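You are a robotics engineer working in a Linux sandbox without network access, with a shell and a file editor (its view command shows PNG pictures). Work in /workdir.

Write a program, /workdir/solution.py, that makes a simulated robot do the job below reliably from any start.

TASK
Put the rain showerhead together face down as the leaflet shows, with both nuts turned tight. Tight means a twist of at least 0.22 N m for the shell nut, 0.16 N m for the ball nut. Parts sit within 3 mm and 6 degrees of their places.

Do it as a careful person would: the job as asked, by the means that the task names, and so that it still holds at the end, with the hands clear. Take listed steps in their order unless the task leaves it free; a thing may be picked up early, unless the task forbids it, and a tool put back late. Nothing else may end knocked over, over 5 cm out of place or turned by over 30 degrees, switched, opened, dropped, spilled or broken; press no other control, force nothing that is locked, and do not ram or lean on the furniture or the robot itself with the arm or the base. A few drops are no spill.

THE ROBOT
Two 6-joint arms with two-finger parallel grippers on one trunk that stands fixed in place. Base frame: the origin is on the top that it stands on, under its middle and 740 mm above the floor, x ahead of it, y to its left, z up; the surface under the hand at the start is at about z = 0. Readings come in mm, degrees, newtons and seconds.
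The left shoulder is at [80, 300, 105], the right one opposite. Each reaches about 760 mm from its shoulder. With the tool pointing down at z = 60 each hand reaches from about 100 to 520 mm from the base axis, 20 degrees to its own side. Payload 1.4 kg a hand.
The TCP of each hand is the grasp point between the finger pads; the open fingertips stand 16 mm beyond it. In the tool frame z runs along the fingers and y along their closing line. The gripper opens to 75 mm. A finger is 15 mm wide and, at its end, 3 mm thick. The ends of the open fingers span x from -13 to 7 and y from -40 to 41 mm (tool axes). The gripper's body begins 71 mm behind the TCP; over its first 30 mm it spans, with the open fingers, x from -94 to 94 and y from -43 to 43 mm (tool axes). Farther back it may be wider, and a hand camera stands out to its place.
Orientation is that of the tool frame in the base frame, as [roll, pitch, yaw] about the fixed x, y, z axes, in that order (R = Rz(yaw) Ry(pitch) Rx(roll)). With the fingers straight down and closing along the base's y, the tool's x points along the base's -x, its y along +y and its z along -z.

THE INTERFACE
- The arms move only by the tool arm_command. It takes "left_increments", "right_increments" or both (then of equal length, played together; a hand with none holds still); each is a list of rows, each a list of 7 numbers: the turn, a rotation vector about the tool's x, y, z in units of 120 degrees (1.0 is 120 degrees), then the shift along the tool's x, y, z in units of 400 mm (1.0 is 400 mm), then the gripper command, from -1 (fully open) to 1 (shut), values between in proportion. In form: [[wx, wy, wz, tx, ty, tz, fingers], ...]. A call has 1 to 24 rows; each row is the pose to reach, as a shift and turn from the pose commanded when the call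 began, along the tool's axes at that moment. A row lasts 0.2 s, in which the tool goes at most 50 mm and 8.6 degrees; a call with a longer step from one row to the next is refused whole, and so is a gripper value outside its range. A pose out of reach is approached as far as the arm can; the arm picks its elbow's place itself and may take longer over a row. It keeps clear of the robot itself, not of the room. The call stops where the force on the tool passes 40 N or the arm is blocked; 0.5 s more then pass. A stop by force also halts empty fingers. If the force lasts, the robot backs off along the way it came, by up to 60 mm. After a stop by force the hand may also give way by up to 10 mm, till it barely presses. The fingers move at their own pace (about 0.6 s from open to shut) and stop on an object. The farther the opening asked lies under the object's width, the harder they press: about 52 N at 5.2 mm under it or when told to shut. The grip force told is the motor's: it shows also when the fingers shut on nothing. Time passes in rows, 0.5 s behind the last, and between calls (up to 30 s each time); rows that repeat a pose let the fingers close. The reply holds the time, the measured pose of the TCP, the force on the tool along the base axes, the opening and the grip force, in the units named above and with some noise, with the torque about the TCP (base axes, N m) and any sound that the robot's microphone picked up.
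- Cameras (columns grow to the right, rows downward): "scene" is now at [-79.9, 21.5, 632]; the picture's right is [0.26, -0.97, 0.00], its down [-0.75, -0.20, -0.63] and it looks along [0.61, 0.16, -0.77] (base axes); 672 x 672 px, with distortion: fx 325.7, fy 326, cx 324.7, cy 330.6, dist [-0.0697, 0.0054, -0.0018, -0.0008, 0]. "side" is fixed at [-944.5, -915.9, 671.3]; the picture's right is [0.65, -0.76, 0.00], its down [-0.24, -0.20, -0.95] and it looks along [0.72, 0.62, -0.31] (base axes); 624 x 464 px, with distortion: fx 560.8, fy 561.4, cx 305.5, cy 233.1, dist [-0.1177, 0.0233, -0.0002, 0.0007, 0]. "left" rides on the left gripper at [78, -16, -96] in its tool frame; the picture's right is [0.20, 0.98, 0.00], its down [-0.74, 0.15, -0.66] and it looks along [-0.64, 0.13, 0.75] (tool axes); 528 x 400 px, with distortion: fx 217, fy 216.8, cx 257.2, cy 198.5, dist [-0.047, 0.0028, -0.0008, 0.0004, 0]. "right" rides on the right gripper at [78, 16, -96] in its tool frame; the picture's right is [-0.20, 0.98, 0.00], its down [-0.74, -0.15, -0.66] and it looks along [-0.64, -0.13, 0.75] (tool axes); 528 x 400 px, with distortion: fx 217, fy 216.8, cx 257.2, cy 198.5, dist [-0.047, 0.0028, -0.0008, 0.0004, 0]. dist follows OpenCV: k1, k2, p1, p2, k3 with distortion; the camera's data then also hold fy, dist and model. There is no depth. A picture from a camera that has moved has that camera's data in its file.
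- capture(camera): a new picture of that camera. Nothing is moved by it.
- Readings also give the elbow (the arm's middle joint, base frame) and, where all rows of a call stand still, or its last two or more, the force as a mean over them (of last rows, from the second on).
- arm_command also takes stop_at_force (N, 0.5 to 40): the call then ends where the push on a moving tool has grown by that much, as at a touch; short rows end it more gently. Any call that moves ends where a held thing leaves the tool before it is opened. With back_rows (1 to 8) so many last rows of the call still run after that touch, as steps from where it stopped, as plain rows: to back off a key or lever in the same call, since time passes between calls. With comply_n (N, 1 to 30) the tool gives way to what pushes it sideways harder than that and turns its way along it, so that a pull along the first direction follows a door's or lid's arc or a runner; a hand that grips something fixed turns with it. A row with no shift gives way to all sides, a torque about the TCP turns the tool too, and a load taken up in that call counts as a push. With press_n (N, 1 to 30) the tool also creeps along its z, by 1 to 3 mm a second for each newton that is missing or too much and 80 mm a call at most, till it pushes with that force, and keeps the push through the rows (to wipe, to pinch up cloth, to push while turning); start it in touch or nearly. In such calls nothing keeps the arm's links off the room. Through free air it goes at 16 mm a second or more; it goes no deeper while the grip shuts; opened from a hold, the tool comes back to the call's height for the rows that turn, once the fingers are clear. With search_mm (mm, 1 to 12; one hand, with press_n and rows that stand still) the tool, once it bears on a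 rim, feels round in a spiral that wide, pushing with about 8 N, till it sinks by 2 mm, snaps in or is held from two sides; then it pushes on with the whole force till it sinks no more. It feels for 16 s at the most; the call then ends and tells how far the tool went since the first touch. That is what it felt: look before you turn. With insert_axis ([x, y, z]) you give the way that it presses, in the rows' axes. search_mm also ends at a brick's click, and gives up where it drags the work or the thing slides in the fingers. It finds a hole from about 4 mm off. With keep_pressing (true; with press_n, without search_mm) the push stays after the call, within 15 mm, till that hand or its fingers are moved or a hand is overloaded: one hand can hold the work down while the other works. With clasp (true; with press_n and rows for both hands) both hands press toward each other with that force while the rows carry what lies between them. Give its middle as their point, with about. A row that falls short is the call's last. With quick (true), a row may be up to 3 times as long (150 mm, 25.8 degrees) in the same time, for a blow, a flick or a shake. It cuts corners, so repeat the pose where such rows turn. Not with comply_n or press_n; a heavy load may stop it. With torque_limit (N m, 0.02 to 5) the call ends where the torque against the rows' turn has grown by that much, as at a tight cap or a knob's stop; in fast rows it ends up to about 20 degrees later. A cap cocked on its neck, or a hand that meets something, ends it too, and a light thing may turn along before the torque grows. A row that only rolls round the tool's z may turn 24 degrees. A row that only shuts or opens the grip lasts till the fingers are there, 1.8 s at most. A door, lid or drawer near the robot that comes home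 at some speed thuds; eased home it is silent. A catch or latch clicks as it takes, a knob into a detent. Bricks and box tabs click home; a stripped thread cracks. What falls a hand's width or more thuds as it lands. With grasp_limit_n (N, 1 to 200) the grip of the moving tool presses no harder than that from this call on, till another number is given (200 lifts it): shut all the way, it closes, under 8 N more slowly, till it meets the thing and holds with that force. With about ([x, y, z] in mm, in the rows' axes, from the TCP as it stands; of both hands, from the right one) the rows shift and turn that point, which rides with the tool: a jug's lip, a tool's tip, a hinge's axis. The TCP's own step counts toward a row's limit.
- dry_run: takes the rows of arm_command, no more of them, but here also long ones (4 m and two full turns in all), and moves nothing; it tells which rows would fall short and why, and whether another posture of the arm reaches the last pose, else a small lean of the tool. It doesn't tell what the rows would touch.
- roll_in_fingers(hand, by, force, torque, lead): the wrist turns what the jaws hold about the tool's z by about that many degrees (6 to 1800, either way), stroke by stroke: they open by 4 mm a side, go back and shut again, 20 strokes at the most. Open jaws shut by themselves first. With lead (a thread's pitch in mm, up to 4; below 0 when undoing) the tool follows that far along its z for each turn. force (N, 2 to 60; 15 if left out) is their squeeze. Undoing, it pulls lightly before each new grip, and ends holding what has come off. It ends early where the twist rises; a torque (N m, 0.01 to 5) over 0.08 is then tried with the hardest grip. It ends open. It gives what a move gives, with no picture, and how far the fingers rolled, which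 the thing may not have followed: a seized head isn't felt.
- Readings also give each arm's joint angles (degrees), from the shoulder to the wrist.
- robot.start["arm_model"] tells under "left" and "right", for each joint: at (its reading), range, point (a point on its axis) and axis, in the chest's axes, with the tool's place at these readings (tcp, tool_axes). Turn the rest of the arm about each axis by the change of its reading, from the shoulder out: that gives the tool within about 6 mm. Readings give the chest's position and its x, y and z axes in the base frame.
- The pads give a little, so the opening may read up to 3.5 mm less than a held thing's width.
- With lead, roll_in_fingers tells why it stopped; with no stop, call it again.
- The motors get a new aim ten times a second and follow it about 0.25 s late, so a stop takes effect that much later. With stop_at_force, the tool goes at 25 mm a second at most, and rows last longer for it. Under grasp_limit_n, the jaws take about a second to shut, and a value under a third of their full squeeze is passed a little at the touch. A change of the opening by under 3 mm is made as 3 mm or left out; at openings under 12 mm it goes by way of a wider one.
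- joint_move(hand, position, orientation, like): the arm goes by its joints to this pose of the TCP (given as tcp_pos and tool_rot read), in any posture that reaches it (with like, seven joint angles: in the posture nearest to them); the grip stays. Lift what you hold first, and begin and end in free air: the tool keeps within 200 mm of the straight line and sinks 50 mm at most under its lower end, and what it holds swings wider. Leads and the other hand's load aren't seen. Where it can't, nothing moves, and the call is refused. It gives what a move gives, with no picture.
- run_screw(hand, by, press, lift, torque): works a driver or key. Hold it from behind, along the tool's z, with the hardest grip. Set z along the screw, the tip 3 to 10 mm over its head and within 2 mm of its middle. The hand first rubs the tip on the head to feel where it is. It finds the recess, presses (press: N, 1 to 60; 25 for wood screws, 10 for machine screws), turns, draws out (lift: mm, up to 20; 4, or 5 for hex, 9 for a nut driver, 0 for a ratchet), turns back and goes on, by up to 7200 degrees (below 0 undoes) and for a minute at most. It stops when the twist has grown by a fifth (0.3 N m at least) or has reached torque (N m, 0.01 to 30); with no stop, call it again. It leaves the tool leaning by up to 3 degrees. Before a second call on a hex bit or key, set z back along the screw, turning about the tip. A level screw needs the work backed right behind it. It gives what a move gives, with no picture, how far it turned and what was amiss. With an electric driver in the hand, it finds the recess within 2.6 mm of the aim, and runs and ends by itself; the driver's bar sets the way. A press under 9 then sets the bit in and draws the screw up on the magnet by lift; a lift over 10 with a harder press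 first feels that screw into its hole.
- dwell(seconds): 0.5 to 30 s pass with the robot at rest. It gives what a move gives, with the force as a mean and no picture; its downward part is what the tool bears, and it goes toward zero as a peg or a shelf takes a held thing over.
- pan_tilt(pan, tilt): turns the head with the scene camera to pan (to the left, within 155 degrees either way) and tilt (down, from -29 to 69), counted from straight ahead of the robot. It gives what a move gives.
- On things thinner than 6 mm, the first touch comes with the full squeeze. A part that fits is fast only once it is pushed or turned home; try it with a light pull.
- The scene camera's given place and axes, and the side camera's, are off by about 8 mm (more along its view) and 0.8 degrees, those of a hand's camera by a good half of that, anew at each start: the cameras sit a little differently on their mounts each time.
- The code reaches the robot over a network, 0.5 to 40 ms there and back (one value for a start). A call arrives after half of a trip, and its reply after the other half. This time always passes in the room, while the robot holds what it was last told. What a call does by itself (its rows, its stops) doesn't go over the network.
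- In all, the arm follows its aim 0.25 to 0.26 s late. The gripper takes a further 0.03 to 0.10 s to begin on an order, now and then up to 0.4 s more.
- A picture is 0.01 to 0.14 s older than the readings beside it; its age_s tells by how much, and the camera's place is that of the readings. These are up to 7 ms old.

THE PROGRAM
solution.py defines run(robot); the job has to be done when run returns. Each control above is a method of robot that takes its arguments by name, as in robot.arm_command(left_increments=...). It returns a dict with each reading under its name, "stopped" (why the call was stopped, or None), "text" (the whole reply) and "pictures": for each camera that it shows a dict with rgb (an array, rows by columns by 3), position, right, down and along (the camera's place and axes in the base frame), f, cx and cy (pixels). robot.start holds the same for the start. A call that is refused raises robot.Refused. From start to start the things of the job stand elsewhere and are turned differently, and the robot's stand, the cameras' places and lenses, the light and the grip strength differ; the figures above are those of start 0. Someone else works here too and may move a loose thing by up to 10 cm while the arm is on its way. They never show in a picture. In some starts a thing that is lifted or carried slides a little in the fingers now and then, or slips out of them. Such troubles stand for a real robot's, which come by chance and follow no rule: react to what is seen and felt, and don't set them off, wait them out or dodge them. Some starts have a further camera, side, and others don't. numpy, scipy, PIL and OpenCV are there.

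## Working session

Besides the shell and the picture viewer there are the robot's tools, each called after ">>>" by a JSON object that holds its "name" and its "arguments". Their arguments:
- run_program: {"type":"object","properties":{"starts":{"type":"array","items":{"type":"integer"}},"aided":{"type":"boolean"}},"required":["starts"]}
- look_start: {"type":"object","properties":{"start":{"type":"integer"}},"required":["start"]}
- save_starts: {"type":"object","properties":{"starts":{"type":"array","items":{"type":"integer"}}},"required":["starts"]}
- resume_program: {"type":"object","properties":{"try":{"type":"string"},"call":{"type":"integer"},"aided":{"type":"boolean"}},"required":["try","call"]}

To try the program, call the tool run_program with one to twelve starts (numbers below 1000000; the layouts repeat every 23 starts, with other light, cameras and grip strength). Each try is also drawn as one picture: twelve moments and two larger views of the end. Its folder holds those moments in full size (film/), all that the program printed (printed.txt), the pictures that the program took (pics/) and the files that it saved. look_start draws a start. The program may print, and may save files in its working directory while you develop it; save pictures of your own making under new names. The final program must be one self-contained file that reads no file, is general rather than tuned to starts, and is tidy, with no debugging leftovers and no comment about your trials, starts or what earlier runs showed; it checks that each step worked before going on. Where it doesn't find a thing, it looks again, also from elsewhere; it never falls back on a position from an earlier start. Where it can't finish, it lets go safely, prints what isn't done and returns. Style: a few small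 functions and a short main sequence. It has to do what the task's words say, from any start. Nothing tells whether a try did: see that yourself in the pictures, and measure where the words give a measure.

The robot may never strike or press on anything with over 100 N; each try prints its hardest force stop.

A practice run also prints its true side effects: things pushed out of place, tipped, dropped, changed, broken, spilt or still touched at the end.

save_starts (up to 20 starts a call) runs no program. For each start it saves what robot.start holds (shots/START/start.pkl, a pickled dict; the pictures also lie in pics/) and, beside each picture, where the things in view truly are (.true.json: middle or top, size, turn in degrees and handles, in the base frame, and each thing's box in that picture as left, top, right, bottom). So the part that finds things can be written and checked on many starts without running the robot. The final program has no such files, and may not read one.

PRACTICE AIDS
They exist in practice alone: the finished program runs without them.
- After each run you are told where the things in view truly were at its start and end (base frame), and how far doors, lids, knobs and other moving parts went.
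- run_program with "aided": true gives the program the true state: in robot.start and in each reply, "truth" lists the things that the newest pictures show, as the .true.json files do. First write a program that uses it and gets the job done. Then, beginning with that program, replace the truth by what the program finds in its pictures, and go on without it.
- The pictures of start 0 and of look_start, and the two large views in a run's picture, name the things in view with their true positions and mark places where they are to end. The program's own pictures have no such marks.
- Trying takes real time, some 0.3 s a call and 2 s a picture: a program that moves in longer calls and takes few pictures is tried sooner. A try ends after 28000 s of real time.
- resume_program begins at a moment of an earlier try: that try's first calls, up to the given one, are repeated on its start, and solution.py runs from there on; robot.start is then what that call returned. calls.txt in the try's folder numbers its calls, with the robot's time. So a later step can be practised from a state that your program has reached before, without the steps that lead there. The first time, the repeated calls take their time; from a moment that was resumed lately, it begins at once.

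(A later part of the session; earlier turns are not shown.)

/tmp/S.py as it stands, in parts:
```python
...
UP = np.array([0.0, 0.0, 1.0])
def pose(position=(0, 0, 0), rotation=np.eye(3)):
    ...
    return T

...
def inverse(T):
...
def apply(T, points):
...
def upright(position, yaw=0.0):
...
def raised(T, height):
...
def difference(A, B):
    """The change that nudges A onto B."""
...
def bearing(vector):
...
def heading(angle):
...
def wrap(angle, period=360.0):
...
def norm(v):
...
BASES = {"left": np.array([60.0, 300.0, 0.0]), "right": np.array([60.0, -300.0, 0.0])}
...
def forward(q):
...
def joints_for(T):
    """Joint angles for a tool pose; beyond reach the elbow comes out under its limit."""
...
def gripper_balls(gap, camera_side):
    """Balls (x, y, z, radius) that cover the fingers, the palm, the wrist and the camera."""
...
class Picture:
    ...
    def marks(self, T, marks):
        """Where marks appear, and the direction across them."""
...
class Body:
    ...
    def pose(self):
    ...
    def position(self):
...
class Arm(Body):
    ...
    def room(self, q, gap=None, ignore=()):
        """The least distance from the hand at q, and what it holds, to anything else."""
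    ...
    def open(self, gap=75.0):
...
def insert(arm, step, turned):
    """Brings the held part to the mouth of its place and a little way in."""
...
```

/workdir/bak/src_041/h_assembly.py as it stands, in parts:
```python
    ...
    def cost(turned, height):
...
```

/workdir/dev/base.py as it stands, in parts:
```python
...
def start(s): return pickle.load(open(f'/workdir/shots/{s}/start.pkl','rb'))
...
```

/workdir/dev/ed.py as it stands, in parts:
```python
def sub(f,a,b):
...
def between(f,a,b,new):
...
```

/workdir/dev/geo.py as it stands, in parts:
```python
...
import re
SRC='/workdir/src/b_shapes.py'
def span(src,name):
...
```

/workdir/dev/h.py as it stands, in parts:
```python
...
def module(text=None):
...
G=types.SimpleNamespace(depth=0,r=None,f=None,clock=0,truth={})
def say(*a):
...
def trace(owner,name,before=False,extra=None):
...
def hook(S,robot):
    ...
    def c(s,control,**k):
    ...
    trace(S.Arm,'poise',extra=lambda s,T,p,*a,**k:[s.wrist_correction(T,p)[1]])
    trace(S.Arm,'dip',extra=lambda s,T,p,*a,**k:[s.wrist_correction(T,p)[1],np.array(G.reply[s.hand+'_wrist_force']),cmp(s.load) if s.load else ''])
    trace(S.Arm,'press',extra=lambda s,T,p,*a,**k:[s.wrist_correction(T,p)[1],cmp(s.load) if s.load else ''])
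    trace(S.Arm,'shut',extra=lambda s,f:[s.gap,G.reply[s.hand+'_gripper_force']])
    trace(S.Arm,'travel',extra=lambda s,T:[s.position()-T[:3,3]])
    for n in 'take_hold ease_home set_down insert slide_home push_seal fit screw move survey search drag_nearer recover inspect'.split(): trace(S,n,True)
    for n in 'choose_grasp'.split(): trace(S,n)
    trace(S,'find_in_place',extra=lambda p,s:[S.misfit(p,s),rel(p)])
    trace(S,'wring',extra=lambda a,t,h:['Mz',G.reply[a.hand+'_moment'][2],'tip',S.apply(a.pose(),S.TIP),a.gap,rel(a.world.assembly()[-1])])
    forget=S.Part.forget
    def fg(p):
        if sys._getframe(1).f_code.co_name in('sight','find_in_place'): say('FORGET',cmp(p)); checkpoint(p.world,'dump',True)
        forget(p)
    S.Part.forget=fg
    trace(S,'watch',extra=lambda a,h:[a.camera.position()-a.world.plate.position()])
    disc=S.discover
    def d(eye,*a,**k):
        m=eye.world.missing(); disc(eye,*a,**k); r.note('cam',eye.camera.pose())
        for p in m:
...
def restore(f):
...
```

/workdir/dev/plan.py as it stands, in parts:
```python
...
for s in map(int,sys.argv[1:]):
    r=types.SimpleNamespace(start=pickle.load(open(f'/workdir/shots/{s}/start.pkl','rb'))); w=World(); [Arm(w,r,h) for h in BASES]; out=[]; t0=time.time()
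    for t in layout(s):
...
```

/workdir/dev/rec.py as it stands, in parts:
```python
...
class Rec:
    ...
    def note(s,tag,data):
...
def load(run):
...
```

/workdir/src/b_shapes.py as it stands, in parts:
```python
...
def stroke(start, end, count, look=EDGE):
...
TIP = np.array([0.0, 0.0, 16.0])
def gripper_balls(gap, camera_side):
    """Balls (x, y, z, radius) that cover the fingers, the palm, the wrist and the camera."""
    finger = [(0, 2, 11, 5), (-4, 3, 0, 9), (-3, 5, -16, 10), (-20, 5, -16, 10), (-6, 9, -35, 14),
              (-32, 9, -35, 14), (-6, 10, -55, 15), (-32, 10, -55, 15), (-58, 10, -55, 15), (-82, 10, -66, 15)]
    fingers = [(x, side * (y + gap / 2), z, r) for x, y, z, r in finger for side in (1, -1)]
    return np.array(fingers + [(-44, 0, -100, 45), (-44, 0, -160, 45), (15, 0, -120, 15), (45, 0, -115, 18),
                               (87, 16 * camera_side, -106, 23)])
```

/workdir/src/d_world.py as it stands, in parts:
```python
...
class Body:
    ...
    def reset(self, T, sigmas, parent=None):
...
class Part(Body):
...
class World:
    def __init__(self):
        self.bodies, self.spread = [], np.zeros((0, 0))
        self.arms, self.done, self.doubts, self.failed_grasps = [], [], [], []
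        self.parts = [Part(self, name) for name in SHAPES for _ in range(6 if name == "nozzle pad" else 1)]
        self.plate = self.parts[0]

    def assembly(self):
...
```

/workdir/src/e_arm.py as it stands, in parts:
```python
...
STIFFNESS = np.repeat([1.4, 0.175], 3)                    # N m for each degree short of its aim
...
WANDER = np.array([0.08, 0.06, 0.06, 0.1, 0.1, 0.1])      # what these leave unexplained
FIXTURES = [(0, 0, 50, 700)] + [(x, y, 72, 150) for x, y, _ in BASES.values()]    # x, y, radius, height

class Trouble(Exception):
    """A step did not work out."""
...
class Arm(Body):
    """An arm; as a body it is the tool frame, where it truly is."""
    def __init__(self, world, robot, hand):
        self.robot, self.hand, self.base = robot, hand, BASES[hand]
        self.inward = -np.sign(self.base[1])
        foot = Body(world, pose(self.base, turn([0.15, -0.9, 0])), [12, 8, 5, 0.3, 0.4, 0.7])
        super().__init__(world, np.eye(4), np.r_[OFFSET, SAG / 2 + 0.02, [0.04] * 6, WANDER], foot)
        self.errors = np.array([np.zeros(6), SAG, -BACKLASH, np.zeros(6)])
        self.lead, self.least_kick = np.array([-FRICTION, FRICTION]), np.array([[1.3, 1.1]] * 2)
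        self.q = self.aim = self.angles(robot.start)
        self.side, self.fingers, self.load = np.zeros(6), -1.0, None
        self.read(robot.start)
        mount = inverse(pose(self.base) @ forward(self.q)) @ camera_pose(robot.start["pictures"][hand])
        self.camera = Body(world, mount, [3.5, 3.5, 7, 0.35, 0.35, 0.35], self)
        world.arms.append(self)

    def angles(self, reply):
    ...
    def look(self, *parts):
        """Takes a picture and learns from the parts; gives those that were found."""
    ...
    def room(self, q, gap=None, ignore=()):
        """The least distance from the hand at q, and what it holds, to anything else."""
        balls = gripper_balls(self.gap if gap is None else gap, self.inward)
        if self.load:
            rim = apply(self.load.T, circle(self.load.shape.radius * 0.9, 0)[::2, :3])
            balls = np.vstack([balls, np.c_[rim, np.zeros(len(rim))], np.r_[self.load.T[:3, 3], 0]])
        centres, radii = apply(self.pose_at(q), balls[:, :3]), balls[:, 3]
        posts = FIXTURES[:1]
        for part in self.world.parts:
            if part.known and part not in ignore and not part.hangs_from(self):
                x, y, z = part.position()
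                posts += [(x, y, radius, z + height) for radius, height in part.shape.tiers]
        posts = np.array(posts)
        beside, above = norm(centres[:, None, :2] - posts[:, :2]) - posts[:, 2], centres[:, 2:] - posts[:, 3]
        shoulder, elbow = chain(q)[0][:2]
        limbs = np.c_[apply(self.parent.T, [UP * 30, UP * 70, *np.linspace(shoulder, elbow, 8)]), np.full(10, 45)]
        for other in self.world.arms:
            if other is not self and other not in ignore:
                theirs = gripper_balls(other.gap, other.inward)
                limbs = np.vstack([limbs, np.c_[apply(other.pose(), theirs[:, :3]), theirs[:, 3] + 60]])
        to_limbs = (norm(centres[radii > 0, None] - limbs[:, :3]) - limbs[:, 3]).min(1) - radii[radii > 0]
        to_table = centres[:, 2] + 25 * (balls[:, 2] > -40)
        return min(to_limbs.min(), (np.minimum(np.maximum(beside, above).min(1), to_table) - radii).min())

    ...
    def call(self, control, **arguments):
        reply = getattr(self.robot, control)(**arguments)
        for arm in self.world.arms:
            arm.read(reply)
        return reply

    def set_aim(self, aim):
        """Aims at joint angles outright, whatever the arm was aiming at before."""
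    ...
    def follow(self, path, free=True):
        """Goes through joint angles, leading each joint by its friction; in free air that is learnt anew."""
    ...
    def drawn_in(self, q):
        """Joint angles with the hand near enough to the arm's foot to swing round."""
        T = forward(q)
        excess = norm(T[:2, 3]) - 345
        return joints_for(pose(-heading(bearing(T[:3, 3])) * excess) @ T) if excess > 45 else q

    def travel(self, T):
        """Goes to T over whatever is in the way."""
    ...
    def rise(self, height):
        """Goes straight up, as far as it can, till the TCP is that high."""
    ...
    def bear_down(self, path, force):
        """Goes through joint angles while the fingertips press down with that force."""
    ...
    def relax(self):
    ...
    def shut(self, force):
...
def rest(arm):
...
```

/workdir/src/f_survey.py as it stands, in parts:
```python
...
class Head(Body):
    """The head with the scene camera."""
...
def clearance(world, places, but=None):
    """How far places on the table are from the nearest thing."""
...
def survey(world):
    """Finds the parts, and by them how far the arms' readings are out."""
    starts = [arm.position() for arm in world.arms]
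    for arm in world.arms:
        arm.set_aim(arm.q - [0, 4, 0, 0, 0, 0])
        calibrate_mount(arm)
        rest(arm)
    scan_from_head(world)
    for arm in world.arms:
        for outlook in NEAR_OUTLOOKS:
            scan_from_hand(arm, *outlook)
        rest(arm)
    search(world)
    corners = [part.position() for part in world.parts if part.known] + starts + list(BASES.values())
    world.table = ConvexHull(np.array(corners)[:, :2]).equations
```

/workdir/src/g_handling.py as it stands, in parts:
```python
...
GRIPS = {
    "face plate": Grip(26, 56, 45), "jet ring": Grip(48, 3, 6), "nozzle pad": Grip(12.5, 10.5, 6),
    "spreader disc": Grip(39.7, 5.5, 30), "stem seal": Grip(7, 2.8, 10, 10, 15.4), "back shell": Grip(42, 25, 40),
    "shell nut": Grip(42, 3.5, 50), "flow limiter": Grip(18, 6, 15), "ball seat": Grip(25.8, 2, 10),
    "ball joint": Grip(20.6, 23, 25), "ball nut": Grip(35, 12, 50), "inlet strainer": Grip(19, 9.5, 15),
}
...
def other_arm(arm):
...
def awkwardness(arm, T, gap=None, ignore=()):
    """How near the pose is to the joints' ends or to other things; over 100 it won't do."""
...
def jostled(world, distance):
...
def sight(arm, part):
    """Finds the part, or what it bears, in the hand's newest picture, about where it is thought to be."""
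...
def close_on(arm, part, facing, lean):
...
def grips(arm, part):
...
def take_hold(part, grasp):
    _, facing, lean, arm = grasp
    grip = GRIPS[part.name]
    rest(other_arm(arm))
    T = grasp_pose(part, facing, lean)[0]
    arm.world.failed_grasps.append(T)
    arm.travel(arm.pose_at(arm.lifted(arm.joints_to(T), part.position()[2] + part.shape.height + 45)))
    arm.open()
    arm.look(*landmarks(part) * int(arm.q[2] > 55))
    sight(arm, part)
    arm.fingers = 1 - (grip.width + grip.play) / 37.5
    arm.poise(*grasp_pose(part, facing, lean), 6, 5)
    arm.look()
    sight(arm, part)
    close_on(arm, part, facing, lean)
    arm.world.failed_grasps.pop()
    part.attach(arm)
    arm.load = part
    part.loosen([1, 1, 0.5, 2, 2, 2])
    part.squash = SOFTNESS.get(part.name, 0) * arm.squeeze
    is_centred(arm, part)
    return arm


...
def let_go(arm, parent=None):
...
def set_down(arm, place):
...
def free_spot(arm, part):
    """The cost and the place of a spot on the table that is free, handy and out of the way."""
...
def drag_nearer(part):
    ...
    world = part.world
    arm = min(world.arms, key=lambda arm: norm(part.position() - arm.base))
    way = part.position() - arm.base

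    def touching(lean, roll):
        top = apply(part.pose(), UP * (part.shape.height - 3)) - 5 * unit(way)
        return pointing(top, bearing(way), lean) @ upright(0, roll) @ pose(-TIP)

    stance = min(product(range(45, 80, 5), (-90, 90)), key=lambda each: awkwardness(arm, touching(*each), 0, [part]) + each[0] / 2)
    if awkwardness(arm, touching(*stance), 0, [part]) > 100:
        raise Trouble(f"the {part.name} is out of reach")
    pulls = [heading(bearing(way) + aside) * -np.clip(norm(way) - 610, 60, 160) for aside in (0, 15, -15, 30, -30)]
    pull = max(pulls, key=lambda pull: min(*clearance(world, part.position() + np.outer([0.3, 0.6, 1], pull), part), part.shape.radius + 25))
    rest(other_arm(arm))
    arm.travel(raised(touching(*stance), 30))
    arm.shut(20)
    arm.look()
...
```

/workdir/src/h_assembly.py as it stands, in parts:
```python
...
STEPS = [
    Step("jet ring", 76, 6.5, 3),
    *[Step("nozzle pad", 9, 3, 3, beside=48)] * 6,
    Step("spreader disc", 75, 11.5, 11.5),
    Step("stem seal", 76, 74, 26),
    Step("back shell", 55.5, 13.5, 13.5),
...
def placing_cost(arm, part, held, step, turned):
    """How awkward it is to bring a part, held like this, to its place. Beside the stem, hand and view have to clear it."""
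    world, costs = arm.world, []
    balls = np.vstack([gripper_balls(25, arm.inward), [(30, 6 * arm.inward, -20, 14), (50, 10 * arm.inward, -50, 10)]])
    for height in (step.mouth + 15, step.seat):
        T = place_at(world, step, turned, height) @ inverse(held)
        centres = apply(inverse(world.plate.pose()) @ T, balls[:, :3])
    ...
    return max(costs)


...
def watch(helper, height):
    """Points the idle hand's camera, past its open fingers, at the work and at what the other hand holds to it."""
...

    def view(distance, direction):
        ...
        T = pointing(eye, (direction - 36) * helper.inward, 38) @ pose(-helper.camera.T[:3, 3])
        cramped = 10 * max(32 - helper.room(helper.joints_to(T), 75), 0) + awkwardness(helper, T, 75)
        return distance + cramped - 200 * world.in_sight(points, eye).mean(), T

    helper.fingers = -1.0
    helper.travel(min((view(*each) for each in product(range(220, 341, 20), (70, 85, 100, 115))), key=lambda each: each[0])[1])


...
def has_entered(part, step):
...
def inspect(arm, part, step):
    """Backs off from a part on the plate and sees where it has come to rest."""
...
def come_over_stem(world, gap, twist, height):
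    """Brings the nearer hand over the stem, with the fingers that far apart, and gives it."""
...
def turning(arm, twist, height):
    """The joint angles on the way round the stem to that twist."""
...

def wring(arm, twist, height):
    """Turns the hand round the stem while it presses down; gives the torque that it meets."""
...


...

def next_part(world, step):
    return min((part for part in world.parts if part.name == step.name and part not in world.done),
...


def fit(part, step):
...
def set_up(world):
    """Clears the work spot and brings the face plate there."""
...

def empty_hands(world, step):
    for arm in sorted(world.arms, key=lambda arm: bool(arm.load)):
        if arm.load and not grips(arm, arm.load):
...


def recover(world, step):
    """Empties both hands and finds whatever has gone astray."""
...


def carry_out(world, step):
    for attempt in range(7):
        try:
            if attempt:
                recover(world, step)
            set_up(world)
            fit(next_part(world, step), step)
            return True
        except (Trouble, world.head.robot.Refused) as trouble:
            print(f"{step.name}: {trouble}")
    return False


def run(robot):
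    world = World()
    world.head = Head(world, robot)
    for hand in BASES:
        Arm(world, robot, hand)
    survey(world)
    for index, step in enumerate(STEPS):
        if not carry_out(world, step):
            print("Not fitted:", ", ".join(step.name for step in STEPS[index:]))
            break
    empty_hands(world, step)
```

```bash
cd /workdir && cp -r src bak/src_044; python dev/sm.py 044 | cut -c1-150; sort -n /tmp/mem.txt | tail -1
```

```text
== 044_start13 done 16  917 1253 TIME real 2039.66 cpu 80.43
   314 406 TEXT stopped in row 1 (left hand): the held thing left the tool; the commanded pose is now the measured one
   315 407 !travel Trouble('the left arm stopped: stopped in row 1 (left hand): the held thing left the tool; the commanded pose is now the measured o
   331 425 !find_in_place Trouble('the spreader disc is not at its place')
   519 679 TEXT stopped in row 4 (left hand): the held thing left the tool; the commanded pose is now the measured one
   520 679 !fit Trouble('the left arm stopped: stopped in row 4 (left hand): the held thing left the tool; the commanded pose is now the measured one'
   tries ring2 pad1 pad1 pad1 pad1 pad1 pad1 disc1 seal1 shel1 nut1 limi1 seat2 join1 nut1 stra1
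== 044_start14 done 13 1366 1683 TIME real 2098.97 cpu 98.41
   126 167 !insert Trouble('the jet ring has turned in the fingers')
   132 178 >ease_home jet_ring jet_ring
   725 981 !drag_nearer Trouble('the ball joint is not where it was')
   741 1000 !find_in_place Trouble('the ball joint is not at its place')
   761 1024 !take_hold Trouble('the ball joint is not where it was')
   776 1040 !find_in_place Trouble('the ball joint is not at its place')
   882 1158 !fit Trouble('the ball joint is nowhere to be seen')
   896 1171 !find_in_place Trouble('the ball joint is not at its place')
   1002 1289 !fit Trouble('the ball joint is nowhere to be seen')
   1016 1302 !find_in_place Trouble('the ball joint is not at its place')
   1122 1420 !fit Trouble('the ball joint is nowhere to be seen')
   1136 1433 !find_in_place Trouble('the ball joint is not at its place')
   1242 1551 !fit Trouble('the ball joint is nowhere to be seen')
   1256 1564 !find_in_place Trouble('the ball joint is not at its place')
   1362 1681 !fit Trouble('the ball joint is nowhere to be seen')
   tries ring2 pad1 pad1 pad1 pad1 pad1 pad1 disc1 seal1 shel1 nut1 limi1 seat1
== 044_start3 done 1  185  216 TIME real 284.59 cpu 19.32
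   170 209 TEXT left hand out of reach, approached as far as the arm can: row 1 (row 1: the arm would meet the other arm; short by 10.0 mm and 2.0 deg
   171 209 !travel Refused('it found no way there; nothing moved')
   173 210 !travel Refused('row 1 steps farther than a row can; nothing moved')
   175 211 !travel Refused('row 1 steps farther than a row can; nothing moved')
   177 212 !travel Refused('row 1 steps farther than a row can; nothing moved')
   179 213 !travel Refused('row 1 steps farther than a row can; nothing moved')
   181 214 !travel Refused('row 1 steps farther than a row can; nothing moved')
   183 215 !travel Refused('row 1 steps farther than a row can; nothing moved')
   185 216 !travel Refused('row 1 steps farther than a row can; nothing moved')
   tries ring2
== 044_start4 done 16  903 1241 TIME real 2111.05 cpu 66.86
   tries ring1 pad1 pad1 pad1 pad2 pad1 pad1 disc1 seal1 shel1 nut1 limi1 seat1 join1 nut1 stra1
== 044_start5 done 16  821 1121 TIME real 1948.43 cpu 63.67
   tries ring1 pad1 pad1 pad1 pad1 pad1 pad1 disc1 seal1 shel1 nut1 limi1 seat1 join1 nut1 stra1
== 044_start7 done 16 1065 1398 TIME real 2189.51 cpu 73.01
   374 439 !insert Trouble('the nozzle pad would not go in')
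   tries ring1 pad1 pad1 pad1 pad8 pad2 pad1 pad1 disc1 seal1 shel1 nut1 limi1 seat1 join1 nut1 stra1
1233
```

```bash
cd /workdir
dev/T 044_3 150 171 150 | tail -14; python dev/moved.py 044 | sed -n '/start14/,/start3/p' | grep -v "pad\|seal" | cut -c1-100; grep -n ">drag\|>move\|>set_down\|>take_hold back" runs/044_start14/trace.txt | tail -6 | cut -c1-100
```

```text
 161 206 >inspect R jet_ring jet_ring
 163 207 look R faplat:0.68/1
 164 207 look L faplat:0.44/5
 164 207 look L jering:0.57/18
 164 207 look R #jering:0.56/34
 164 207 find_in_place jet_ring jet_ring [0] (1.30,0.11,3.55) TRUE r 0.0 z [3.0, 12.0] y134 t0 plate [227.0, 4.0] y-140
 164 207 CHECKPOINT 164 nozzle pad
 164 207 >fit nozzle_pad nozzle_pad
 169 207 choose_grasp nozzle_pad (15,25,0,35,-10) . = (16.15,34.98,0,R) [5]
 169 207 >take_hold nozzle_pad (16.15,34.98,0,R)
 170 209 TEXT left hand out of reach, approached as far as the arm can: row 1 (row 1: the arm would meet the other arm; short by 10.0 mm and 2.0 degre
 171 209 !travel Refused('it found no way there; nothing moved')
 171 209 >recover . nozzle_pad

044_start14
   448-449 ball joint [629 438 20]>[518 448 12] t95
044_start3
458: 438  552   >drag_nearer back_shell
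470: 454  588   >take_hold back_shell (71.90,5.76,47,L)
480: 465  604   >set_down L [334. 324.   0.]
486: 473  616  >take_hold back_shell (8.68,5.14,15,L)
701: 719  963  >move ball_joint .
702: 719  963   >drag_nearer ball_joint
```

```bash
cd /workdir && cat > /tmp/a.py <<'E'
import sys; sys.path.insert(0,'/workdir/dev')
from h import *
from rec import load
S=module(); globals().update({k:v for k,v in vars(S).items() if k[0]!='_'})
w=restore('/workdir/runs/044_start3/ck_164.pkl'); L,R=w.arms
print(L.q,L.position(),R.q,R.position(),L.gap,R.gap,L.room(L.q),R.room(R.q))
a,b=[np.c_[apply(pose(x.base)@forward(x.q),gripper_balls(x.gap,x.inward)[:,:3]),gripper_balls(x.gap,x.inward)[:,3]] for x in w.arms]
D=norm(a[:,None,:3]-b[:,:3])-a[:,None,3]-b[:,3]; print(D.min(),np.unravel_index(D.argmin(),D.shape))
for x in w.arms: print(x.position()-(pose(x.base)@forward(x.q))[:3,3])
for e in load('/workdir/runs/044_start14'):
    if 438<=e['n']<=449 and e['name']=='arm_command': r=e['data']['reply']; print(e['n'],np.round(r['left_tcp_pos']),np.round(r['left_joint angles']),np.round(r['left_wrist_force']),[t['centre'] for t in r.get('truth',[]) if t['name'] in('back shell','ball joint')])
E
python /tmp/a.py; grep " watch" runs/044_start3/trace.txt
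```

```text
[-12.9   6.2  97.1  58.1  32.   59.1] [393.1 165.6 143. ] [59.6 32.1 79.8 71.1 -4.9 -0.5] [228.9   3.8  53.5] 75.0 61.8 2.726538448844238 2.726538448844238
59.97354468858366 (np.int64(19), np.int64(21))
[ 0.1 -0.4  3.3]
[ 1.8 -8.2 -2.4]
439 [243.   9.  72.] [60. 29.  0. 81. 72. 94. -3.] [-0.  1. -4.] [[822.0, 379.0, 17.0], [629.0, 438.0, 20.0]]
440 [403. 333. 117.] [-17. -21.   0. 165. -36.  82.  85.] [6. 1. 1.] [[822.0, 379.0, 17.0], [629.0, 438.0, 20.0]]
441 [814. 373.  56.] [-9. 78.  0. 35. -6. 89. 88.] [3. 1. 3.] [[824.0, 379.0, 17.0], [629.0, 438.0, 20.0]]
442 [814. 374.  53.] [-9. 78.  0. 35. -6. 89. 88.] [ 2. -0.  3.] [[824.0, 379.0, 17.0], [629.0, 438.0, 20.0]]
444 [818. 372.  44.] [-9. 80.  0. 34. -9. 89. 88.] [-7. -1.  2.] [[824.0, 379.0, 17.0], [629.0, 438.0, 20.0]]
445 [814. 372.  30.] [-9. 80.  0. 35. -8. 89. 88.] [10.  1. -1.] [[824.0, 379.0, 17.0], [629.0, 438.0, 20.0]]
446 [814. 373.  31.] [-9. 80.  0. 35. -8. 89. 88.] [7. 2. 0.] [[824.0, 379.0, 17.0], [629.0, 438.0, 20.0]]
447 [815. 374.  34.] [-9. 80.  0. 35. -9. 89. 88.] [-1. -1. -0.] [[824.0, 379.0, 17.0], [629.0, 438.0, 20.0]]
448 [815. 374.  29.] [ -9.  80.   0.  35. -10.  89.  88.] [-13.  -2.   4.] [[824.0, 380.0, 17.0], [629.0, 438.0, 20.0]]
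449 [657. 359.  26.] [-10.  46.   0. 109. -48.  88.  87.] [6. 1. 1.] [[665.0, 362.0, 17.0], [518.0, 448.0, 12.0]]
 123  174  watch L 76 = None [1] [129.6 272.1 161. ]
```

```bash
cd /workdir && dev/T 044_14 108 126 175 | cut -d' ' -f2,4- ; n=$(grep -n "would not go" runs/044_start7/trace.txt | cut -d: -f1); head -$n runs/044_start7/trace.txt | tac | sed '/choose_grasp/q' | tac | grep -v poise | sed 's/ = None//; s/  */ /g; s/\[ /[/g' | cut -c1-175 | cut -d' ' -f2,4- | sed -n '1p;7,24p'
```

```text
110 look L faplat:0.79/2
111 look R faplat:0.52/3 jering:0.50/4
116 dip L [228. 3.6 96. ] [-0.1 0.2 20.8] 9 = -7.95 [1] [-8. 1.2 0.8] [-3. 3.2 -0.3] jet ring: est [232.1 0.1 72. ] tilt 1.6 true [229 0 75] y-95 t10
117 look L faplat:0.74/2
118 look R faplat:0.51/2 jering:0.51/7
120 look L faplat:0.82/1
121 look R faplat:0.54/1 jering:0.71/9
124 dip L [230.4 1.9 93.7] [-0.3 0.1 18. ] 9 = -7.71 [1] [-7.6 1.2 -0. ] [-3.3 6.3 0.6] jet ring: est [230.7 0.6 72.1] tilt 0.8 true [230 -1 73] y-96 t13
125 look L faplat:0.84/2
126 look R faplat:0.54/1 jering:0.83/12
126 !insert Trouble('the jet ring has turned in the fingers')
126 >recover . jet_ring

276 choose_grasp nozzle_pad (15,25,0,35,-10) . = (54.45,35.88,15,R) [0]
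282 look R nopad:0.77/0
284 dip R [450.5 -18.1 27.3] [1.2 0. 16. ] = -1.45 [1] [-1.5 -0. 0.3] [-6.3 -5.6 0.1] 
285 shut R 6 [1] 12.60 3.90
285 take_hold = R [9]
289 travel R [184.1 15.5 56.1] [2] [-0.4 -1.2 -3. ]
290 travel L [343.2 155.7 102.9] [1] [1. 1.3 0.5]
290 watch L 9 [1] [46.1 257.4 131.8]
291 look R faplat:0.76/2 jering:0.65/14 nopad:0.90/5
292 look L faplat:0.80/1 jering:0.68/1 nopad:0.84/1 nopad:0.93/0 nopad:0.86/0 nopad:0.70/2
292 >insert R nozzle_pad 180
294 look R faplat:0.77/7 jering:0.62/15 nopad:0.81/3
295 look L faplat:0.81/2 jering:0.72/1 nopad:0.96/0 nopad:0.91/0 nopad:0.75/1
301 dip R [185.7 16.3 35.6] [4.7 0.1 25.9] 8 = -1.14 [1] [-1.2 1.5 0.2] [-1.6 -3. 3.4] nozzle pad: est [186.2 16.7 17.9] tilt 0.7 true [186 15 18] y162 t1
303 press R [185.7 16.3 35.6] [4.7 0.1 25.9] 6 = -1.32 [2] [-0.7 1.7 -0. ] nozzle pad: est [186.5 16.9 18.4] tilt 0.6 true [186 16 18] y162 t1
304 look R faplat:0.78/5 jering:0.61/11 nopad:0.86/5
305 look L faplat:0.78/1 jering:0.70/1 nopad:0.96/0 nopad:0.87/0 nopad:0.88/2
307 look R faplat:0.77/5 jering:0.72/14 nopad:0.92/4
308 look L faplat:0.76/1 jering:0.76/1 nopad:0.90/0 nopad:0.86/0 nopad:0.80/1
```

```bash
cd /workdir && cat > /tmp/a.py <<'E'
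import sys; sys.path.insert(0,'/workdir/dev')
from h import *
from rec import load
S=module(); globals().update({k:v for k,v in vars(S).items() if k[0]!='_'})
import re
N=[int(l.split()[0]) for l in open('/workdir/runs/044_start7/trace.txt') if ' dip ' in l and 295<int(l.split()[0])<420]
for e in load('/workdir/runs/044_start7'):
    if e['n'] in N and e['name']=='arm_command':
        r=e['data']['reply']; pl=[t for t in r['truth'] if t['name']=='face plate'][0]; P=upright(np.array(pl['centre'])*[1,1,0],pl['yaw'])
        print(e['n'],np.round(r['right_joint angles']),np.round(r['right_wrist_force']),pl['centre'][:2],pl['yaw'],[(round(norm(c[:2])),round(bearing(c)),round(wrap(t['yaw']-pl['yaw'])),int(c[2]),t['tilt']) for t in r['truth'] if 'pad' in t['name'] for c in [apply(inverse(P),t['centre'])] if norm(c)<80])
E
python /tmp/a.py; python dev/see.py 044_start7 304:plate 305:plate size=450 n=2
```

```text
301 [ 67.  18.   0. 103.  59. 100.  91.] [-2. -3.  3.] [232.0, -2.0] -20.0 [(51, -60, -61, 13, 0), (50, -119, -120, 13, 0), (49, 180, -178, 18, 1), (49, 0, 0, 13, 0)]
312 [ 67.  17.   0. 104.  59. 100.  93.] [-2. -6.  4.] [232.0, -2.0] -20.0 [(51, -60, -61, 13, 0), (50, -119, -120, 13, 0), (50, -180, 179, 20, 1), (49, -1, 0, 13, 0)]
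322 [ 67.  17.   0. 104.  58. 100.  92.] [-4. -5.  6.] [232.0, -2.0] -20.0 [(51, -60, -61, 13, 0), (50, -119, -120, 13, 0), (50, -179, 179, 20, 1), (49, -1, 0, 13, 0)]
331 [ 67.  16.   0. 105.  57. 100.  93.] [-3. -6.  4.] [232.0, -2.0] -20.0 [(51, -60, -61, 13, 0), (50, -119, -120, 13, 0), (50, -180, 179, 19, 2), (49, -1, 0, 13, 0)]
339 [ 67.  16.   0. 105.  57.  99.  93.] [-3. -6.  5.] [232.0, -2.0] -20.0 [(51, -60, -61, 13, 0), (50, -119, -120, 13, 0), (50, -180, 178, 21, 2), (49, -1, 0, 13, 0)]
349 [ 67.  16.   0. 106.  57. 100.  94.] [-3. -6.  5.] [232.0, -2.0] -20.0 [(51, -60, -61, 13, 0), (50, -119, -120, 13, 0), (50, 179, 178, 20, 2), (49, -1, 0, 13, 0)]
359 [ 67.  15.   0. 106.  56.  99.  93.] [-2. -6.  5.] [232.0, -2.0] -20.0 [(51, -60, -61, 13, 0), (50, -119, -120, 13, 0), (50, 179, 178, 22, 3), (49, -1, 0, 13, 0)]
370 [ 68.  15.   0. 106.  56. 100.  94.] [-2. -5.  4.] [232.0, -2.0] -20.0 [(51, -60, -61, 13, 0), (50, -119, -120, 13, 0), (50, -180, 178, 19, 3), (49, -1, 0, 13, 0)]
381 [ 27.   6.   0. 121.  41.  89.  12.] [-5. -2.  3.] [232.0, -2.0] -20.0 [(51, -60, -61, 13, 0), (50, -119, -120, 13, 0), (49, -1, 0, 13, 0)]
394 [ 29.   3.   0. 123.  38.  93.  12.] [-3. -3. -0.] [232.0, -2.0] -20.0 [(51, -60, -61, 13, 0), (50, -119, -120, 13, 0), (49, -1, 0, 13, 0)]
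409 [ 70.  19.   0. 100.  63. 102.  95.] [-2. -5.  3.] [232.0, -2.0] -20.0 [(51, -60, -61, 13, 0), (50, -119, -120, 13, 0), (57, 178, -180, 24, 2), (49, -1, 0, 13, 0)]
418 [ 69.  21.   0. 100.  63. 103.  96.] [-2. -5.  2.] [232.0, -2.0] -20.0 [(51, -60, -61, 13, 0), (50, -119, -120, 13, 0), (49, -179, 178, 14, 2), (49, -1, 0, 13, 0)]
```

View /workdir/m1.png

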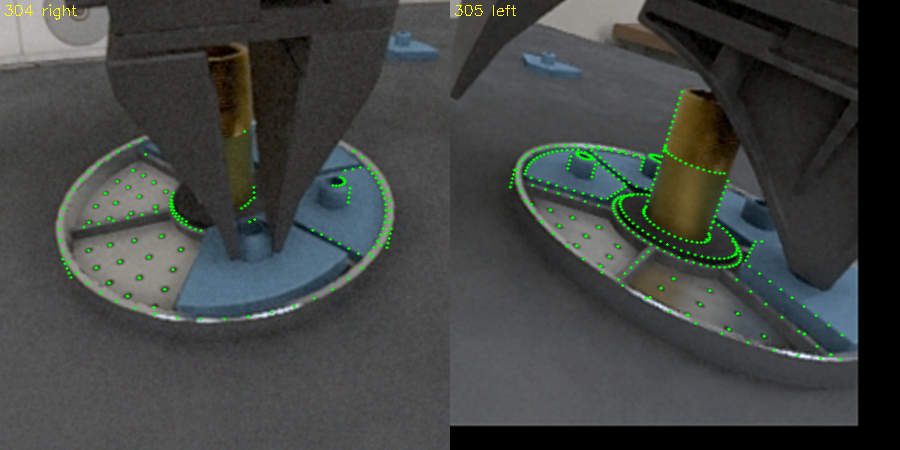

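```bash
cd /workdir && for d in runs/041_start[012] runs/044_start{4,5,7,13,14}; do echo -n "${d:5} "; awk '/>screw/{printf " | "} / wring /{for(i=1;i<=NF;i++) if($i=="=") printf "%d ", $(i+1)*100}' $d/trace.txt; echo; done
```

```text
041_start0  | 14 14 22 14 19 23 9 15 25 15 14 24 13 15 23 11 15 23 12 16 22 57 65  | 13 7 13 7 14 21 12 14 27 8 8 24 10 13 22 25 62 65 
041_start1  | 19 21 16 21 21 22 22 22 15 25 20 19 21 18 20 22 21 20 23 22 17 65 63  | 16 16 6 22 14 6 16 13 9 0 14 4 12 16 7 31 68 
041_start2  | 12 18 23 13 14 14 17 17 25 16 18 23 19 19 22 10 15 24 20 23 28 56 56  | 20 14 13 21 18 17 18 11 15 19 20 21 19 17 12 30 73 
044_start4  | 16 20 12 20 17 14 16 16 16 14 20 18 16 18 15 15 17 15 16 19 16 65 65  | 21 14 7 14 11 11 15 19 12 16 11 11 12 14 6 30 70 
044_start5  | 21 21 18 21 18 16 25 21 17 20 26 26 14 22 20 21 20 18 16 21 24 62 56  | 16 13 8 18 15 19 17 22 11 13 11 12 21 20 13 28 67 73 
044_start7  | 30 21 23 32 27 22 28 28 22 30 23 23 18 23 18 28 26 32 30 30 32 66 70  | 21 23 17 25 17 13 17 21 17 22 19 17 20 20 11 26 68 69 
044_start13  | 16 18 23 21 11 20 20 19 12 17 21 16 18 19 13 21 19 14 19 20 14 72 62  | 15 12 12 12 14 15 16 17 11 15 21 18 16 19 20 28 70 
044_start14  | 18 21 18 24 21 7 21 19 12 20 19 24 21 20 21 21 22 18 25 20 19 75 74 
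```

```bash
cd /workdir && cat > /tmp/e.py <<'E'
import sys; sys.path.insert(0,'/workdir/dev')
from ed import *
sub('src/b_shapes.py','''    finger = [(0, 2, 11, 5), (-4, 3, 0, 9), (-3, 5, -16, 10), (-20, 5, -16, 10), (-6, 9, -35, 14),
''','''    finger = [(0, 2, 11, 5), (-4, 3, 0, 9), (-3, 5, -16, 10), (-20, 5, -16, 10), (-6, 9, -35, 14),
              (-35, 2, -21, 3), (-43, 2, -31, 3), (-52, 2, -42, 3),
''')
sub('src/e_arm.py','''        posts = np.array(posts)
''','''        for other in self.world.arms:
            if other is not self and other not in ignore:
                theirs = gripper_balls(other.gap, other.inward)
                posts += [(x, y, radius + 60, 500) for (x, y, _), radius in zip(apply(other.pose(), theirs[:, :3]), theirs[:, 3])]
        posts = np.array(posts)
''')
between('src/e_arm.py','        limbs = np.c_[apply(self.parent.T','        to_table','''        limbs = apply(self.parent.T, [UP * 30, UP * 70, *np.linspace(shoulder, elbow, 8)])
        to_limbs = (norm(centres[:, None] - limbs).min(1) - 45 - radii)[radii > 0]
''')
sub('src/e_arm.py','''        reply = getattr(self.robot, control)(**arguments)
''','''        try:
            reply = getattr(self.robot, control)(**arguments)
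        except self.robot.Refused as refusal:
            self.aim = self.q
            raise Trouble(f"the {self.hand} arm refused: {refusal}") from refusal
''')
sub('src/e_arm.py','''        return joints_for(pose(-heading(bearing(T[:3, 3])) * excess) @ T) if excess > 45 else q
''','''        nearer = [joints_for(pose(-heading(bearing(T[:3, 3])) * way) @ T) for way in np.arange(excess, 45, -20)]
        return next((each for each in nearer if each[2] < 145), q)
''')
between('src/g_handling.py','    stance = min(product','    arm.look()\n    sight(arm, part)\n    T = touching','''    def cost(lean, roll, pull):
        shifts = np.outer([0, 0.25, 0.5, 0.75, 1], pull)
        scraping = max(part.shape.radius + 15 - clearance(world, part.position() + shifts[1:], part).min(), 0)
        return max(awkwardness(arm, pose(shift) @ touching(lean, roll), 0, [part]) for shift in shifts) + lean / 2 + 2 * scraping

    pulls = [heading(bearing(way) + aside) * -np.clip(norm(way) - 625, 60, 160) for aside in (0, 12, -12, 25, -25)]
    *stance, pull = min(product(range(45, 80, 5), (-90, 90), pulls), key=lambda each: cost(*each))
    if cost(*stance, pull) > 500:
        raise Trouble(f"the {part.name} is out of reach")
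    rest(other_arm(arm))
    rest(arm)
    arm.shut(20)
    arm.travel(raised(touching(*stance), 30))
''')
sub('src/h_assembly.py','''    balls = np.vstack([gripper_balls(25, arm.inward), [(30, 6 * arm.inward, -20, 14), (50, 10 * arm.inward, -50, 10)]])
''','''    view = [(30, 6 * arm.inward, -20, 14), (50, 10 * arm.inward, -50, 10)]
    balls = np.vstack([gripper_balls(12, arm.inward), gripper_balls(26, arm.inward), view])
''')
sub('src/h_assembly.py','10 * max(32 - helper.room','10 * max(25 - helper.room')
sub('src/h_assembly.py','range(220, 341, 20), (70, 85, 100, 115)','range(220, 381, 20), (70, 85, 100, 115)')
between('src/h_assembly.py','def wring','def next_part','''def wring(arm, twist, height, force):
    """Turns the hand round the stem while it presses down; gives the torque that it meets."""
    path = turning(arm, twist, height)
    arm.bear_down(path, force)
    return (path[-1] - arm.q)[5] * STIFFNESS[5] - WRIST_DRAG


def screw(nut, step):
    """Turns the nut home and tight, stroke by stroke. Pressed on the table, the work holds against it."""
    world, grip, torques = nut.world, GRIPS[nut.name], [0]
    arm = come_over_stem(world, grip.width + grip.play, 0, step.mouth + 10)
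    for force in [12] * 9 + [20] * 3:
        arm.follow(turning(arm, 100, max(nut.T[2, 3] + grip.height + 7, apply(arm.pose(), TIP)[2])))
        jostled(world, 2.5)
        if not arm.look(nut, *world.done):
            raise Trouble(f"the {nut.name} is out of sight")
        close_on(arm, nut, bearing(world.plate.position() - arm.base) + 100, 0)
        for twist in (35, -30, -100):
            if min(torques[-2:]) < step.torque:
                torques.append(wring(arm, twist, nut.T[2, 3] + grip.height, force))
        arm.relax()
        arm.open(grip.width + grip.play)
        nut.reset(pose(UP * max(nut.T[2, 3] - 0.7, step.seat)), [0.2, 0.2, 0.7, 0.5, 0.5, 0], world.plate)
        if min(torques[-2:]) >= step.torque:
            arm.rise(step.mouth + 30)
            arm.follow(turning(arm, 0, step.mouth + 15))
            watch(other_arm(arm), step.mouth)
            return inspect(arm, nut, step)
    raise Trouble(f"the {nut.name} does not get tight")


''')
sub('src/e_arm.py','''FIXTURES =''','''WRIST_DRAG = 0.26                                         # N m that a pressing hand may lose in rolling
FIXTURES =''')
between('src/h_assembly.py','def empty_hands','def recover','''def empty_hand(arm, step):
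    """Leaves what the hand holds on its place or on the table, and withdraws."""
    world = arm.world
    if arm.load and not grips(arm, arm.load):
        arm.load.forget()
        arm.load = None
    if arm.load and arm.load.name == step.name and has_entered(arm.load, step):
        let_go(arm, world.plate)
    if not arm.load:
        arm.open(arm.gap + 12)
    arm.rise(160 if norm((arm.position() - world.plate.position())[:2]) < 80 else 70)
    if arm.load:
        set_down(arm, free_spot(arm, arm.load)[1])
    rest(arm)


def empty_hands(world, step):
    """Gives whether both hands are empty and clear. One that can't get away tries again after the other."""
    waiting = sorted(world.arms, key=lambda arm: bool(arm.load))
    for arm in waiting * 3:
        with suppress(Trouble):
            if arm in waiting:
                empty_hand(arm, step)
                waiting.remove(arm)
    return not waiting


''')
sub('src/h_assembly.py','''    empty_hands(world, step)
    if world.done:''','''    if not empty_hands(world, step):
        raise Trouble("the hands are not clear")
    if world.done:''')
between('src/h_assembly.py','def carry_out','','''def carry_out(world, step):
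    for attempt in range(7):
        try:
            if attempt:
                recover(world, step)
            if world.table is None:
                survey(world)
            set_up(world)
            fit(next_part(world, step), step)
            return True
        except Trouble as trouble:
            print(f"{step.name}: {trouble}")
    return False


def run(robot):
    world = World()
    world.head = Head(world, robot)
    world.arms = [Arm(world, robot, hand) for hand in BASES]
    for index, step in enumerate(STEPS):
        if not carry_out(world, step):
            print("Not fitted:", ", ".join(step.name for step in STEPS[index:]))
            break
    if not empty_hands(world, step):
        print("The hands are not clear.")
''')
sub('src/e_arm.py','''        world.arms.append(self)
''','')
sub('src/d_world.py','''        self.plate = self.parts[0]
''','''        self.plate, self.head, self.table = self.parts[0], None, None
''')
sub('src/f_survey.py','''    starts = [arm.position() for arm in world.arms]
''','''    starts = [arm.robot.start[arm.hand + "_tcp_pos"] for arm in world.arms]
''')
sub('dev/plan.py','[Arm(w,r,h) for h in BASES]','w.arms=[Arm(w,r,h) for h in BASES]')
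sub('dev/fake.py','f[5]+=4','f[5]+=4.5')
sub('dev/h.py','''    forget=S.Part.forget
''','''    cl=S.check_load
    def ck(arm):
        G.ms=[]; T=arm.load.T; cl(arm); say('load',*[f"{'' if f.good else '#'}{f.agreement:.2f}/{f.surprise:.0f}/{len(f.marks)}" for p,f in G.ms],S.difference(T,arm.load.T))
        r.note('seen',[(p.name,f.good,f.T,f.marks.astype(np.float32),f.agreement) for p,f in G.ms[-1:]])
    S.check_load=ck
    forget=S.Part.forget
''')
E
python /tmp/e.py && (python dev/fake.py 14 & python dev/fake.py 21 0.01; wait) 2>&1 | uniq -c | tail -30 | cut -c1-200;  grep -h " watch" /tmp/fake/14/trace.txt | sed 's/  */ /g; s/= None//' | cut -d'[' -f3 | tr '\n' ';'
```

```text
      1 14 done 10  485  467 TIME real 18.36 cpu 18.57
      1   ~~~~~^^^^^^^^^^^^
      1   File "/workdir/dev/h.py", line 31, in w
      1     try: r=fn(*a,**k)
      1            ~~^^^^^^^^
      1   File "/tmp/S.py", line 1668, in screw
      1     torques.append(wring(arm, twist, nut.T[2, 3] + grip.height, force))
      1                    ~~~~~^^^^^^^^^^^^^^^^^^^^^^^^^^^^^^^^^^^^^^^^^^^^^^
      1   File "/workdir/dev/h.py", line 37, in w
      1     if not before or r is not None or extra: say(name,*([] if before else [*a,*k.values()]),'=',r,f'[{G.r.n-n}]',*(extra(*a,**k) if extra else []))
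      1                                                                                                                    ~~~~~^^^^^^^^
      1 TypeError: hook.<locals>.<lambda>() takes 3 positional arguments but 4 were given
      1 
      1  485  467jet ring: the nozzle pad is not in the hand
      1 nozzle pad: the nozzle pad is not in the hand
      1 21 done 10  550  527 TIME real 21.18 cpu 21.44
      1   ~~~~~^^^^^^^^^^^^
      1   File "/workdir/dev/h.py", line 31, in w
      1     try: r=fn(*a,**k)
      1            ~~^^^^^^^^
      1   File "/tmp/S.py", line 1668, in screw
      1     torques.append(wring(arm, twist, nut.T[2, 3] + grip.height, force))
      1                    ~~~~~^^^^^^^^^^^^^^^^^^^^^^^^^^^^^^^^^^^^^^^^^^^^^^
      1   File "/workdir/dev/h.py", line 37, in w
      1     if not before or r is not None or extra: say(name,*([] if before else [*a,*k.values()]),'=',r,f'[{G.r.n-n}]',*(extra(*a,**k) if extra else []))
      1                                                                                                                    ~~~~~^^^^^^^^
      1 TypeError: hook.<locals>.<lambda>() takes 3 positional arguments but 4 were given
      1 
      1  550  527
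 126.7 -271.9 158.4];-28. 319.1 131.6]; 93.1 199.8 131.6];135.2 290.4 131.6]; -75.3 -206.7 131.7];-20.8 239.4 131.6]; -30.1 -339.1 131.8]; 118.1 -254.2 158.2]; 126.6 -272.2 158.5]; -29.8 -338.8 158.5]; -28. -318.8 150.2]; -26.2 -298.9 158.4];
```

```bash
cd /workdir && sed -i "s/trace(S,'wring',extra=lambda a,t,h:/trace(S,'wring',extra=lambda a,*_:/" dev/h.py && (python dev/fake.py 14 & python dev/fake.py 21 0.01; wait) 2>&1 | uniq -c | tail -30 | cut -c1-200
```

```text
      1 14 done 16  726  705 TIME real 28.01 cpu 27.94
      1 jet ring: the nozzle pad is not in the hand
      1 nozzle pad: the nozzle pad is not in the hand
      1 ball nut: the ball nut is not in the hand
      1 21 done 16  811  784 TIME real 29.20 cpu 29.40
```

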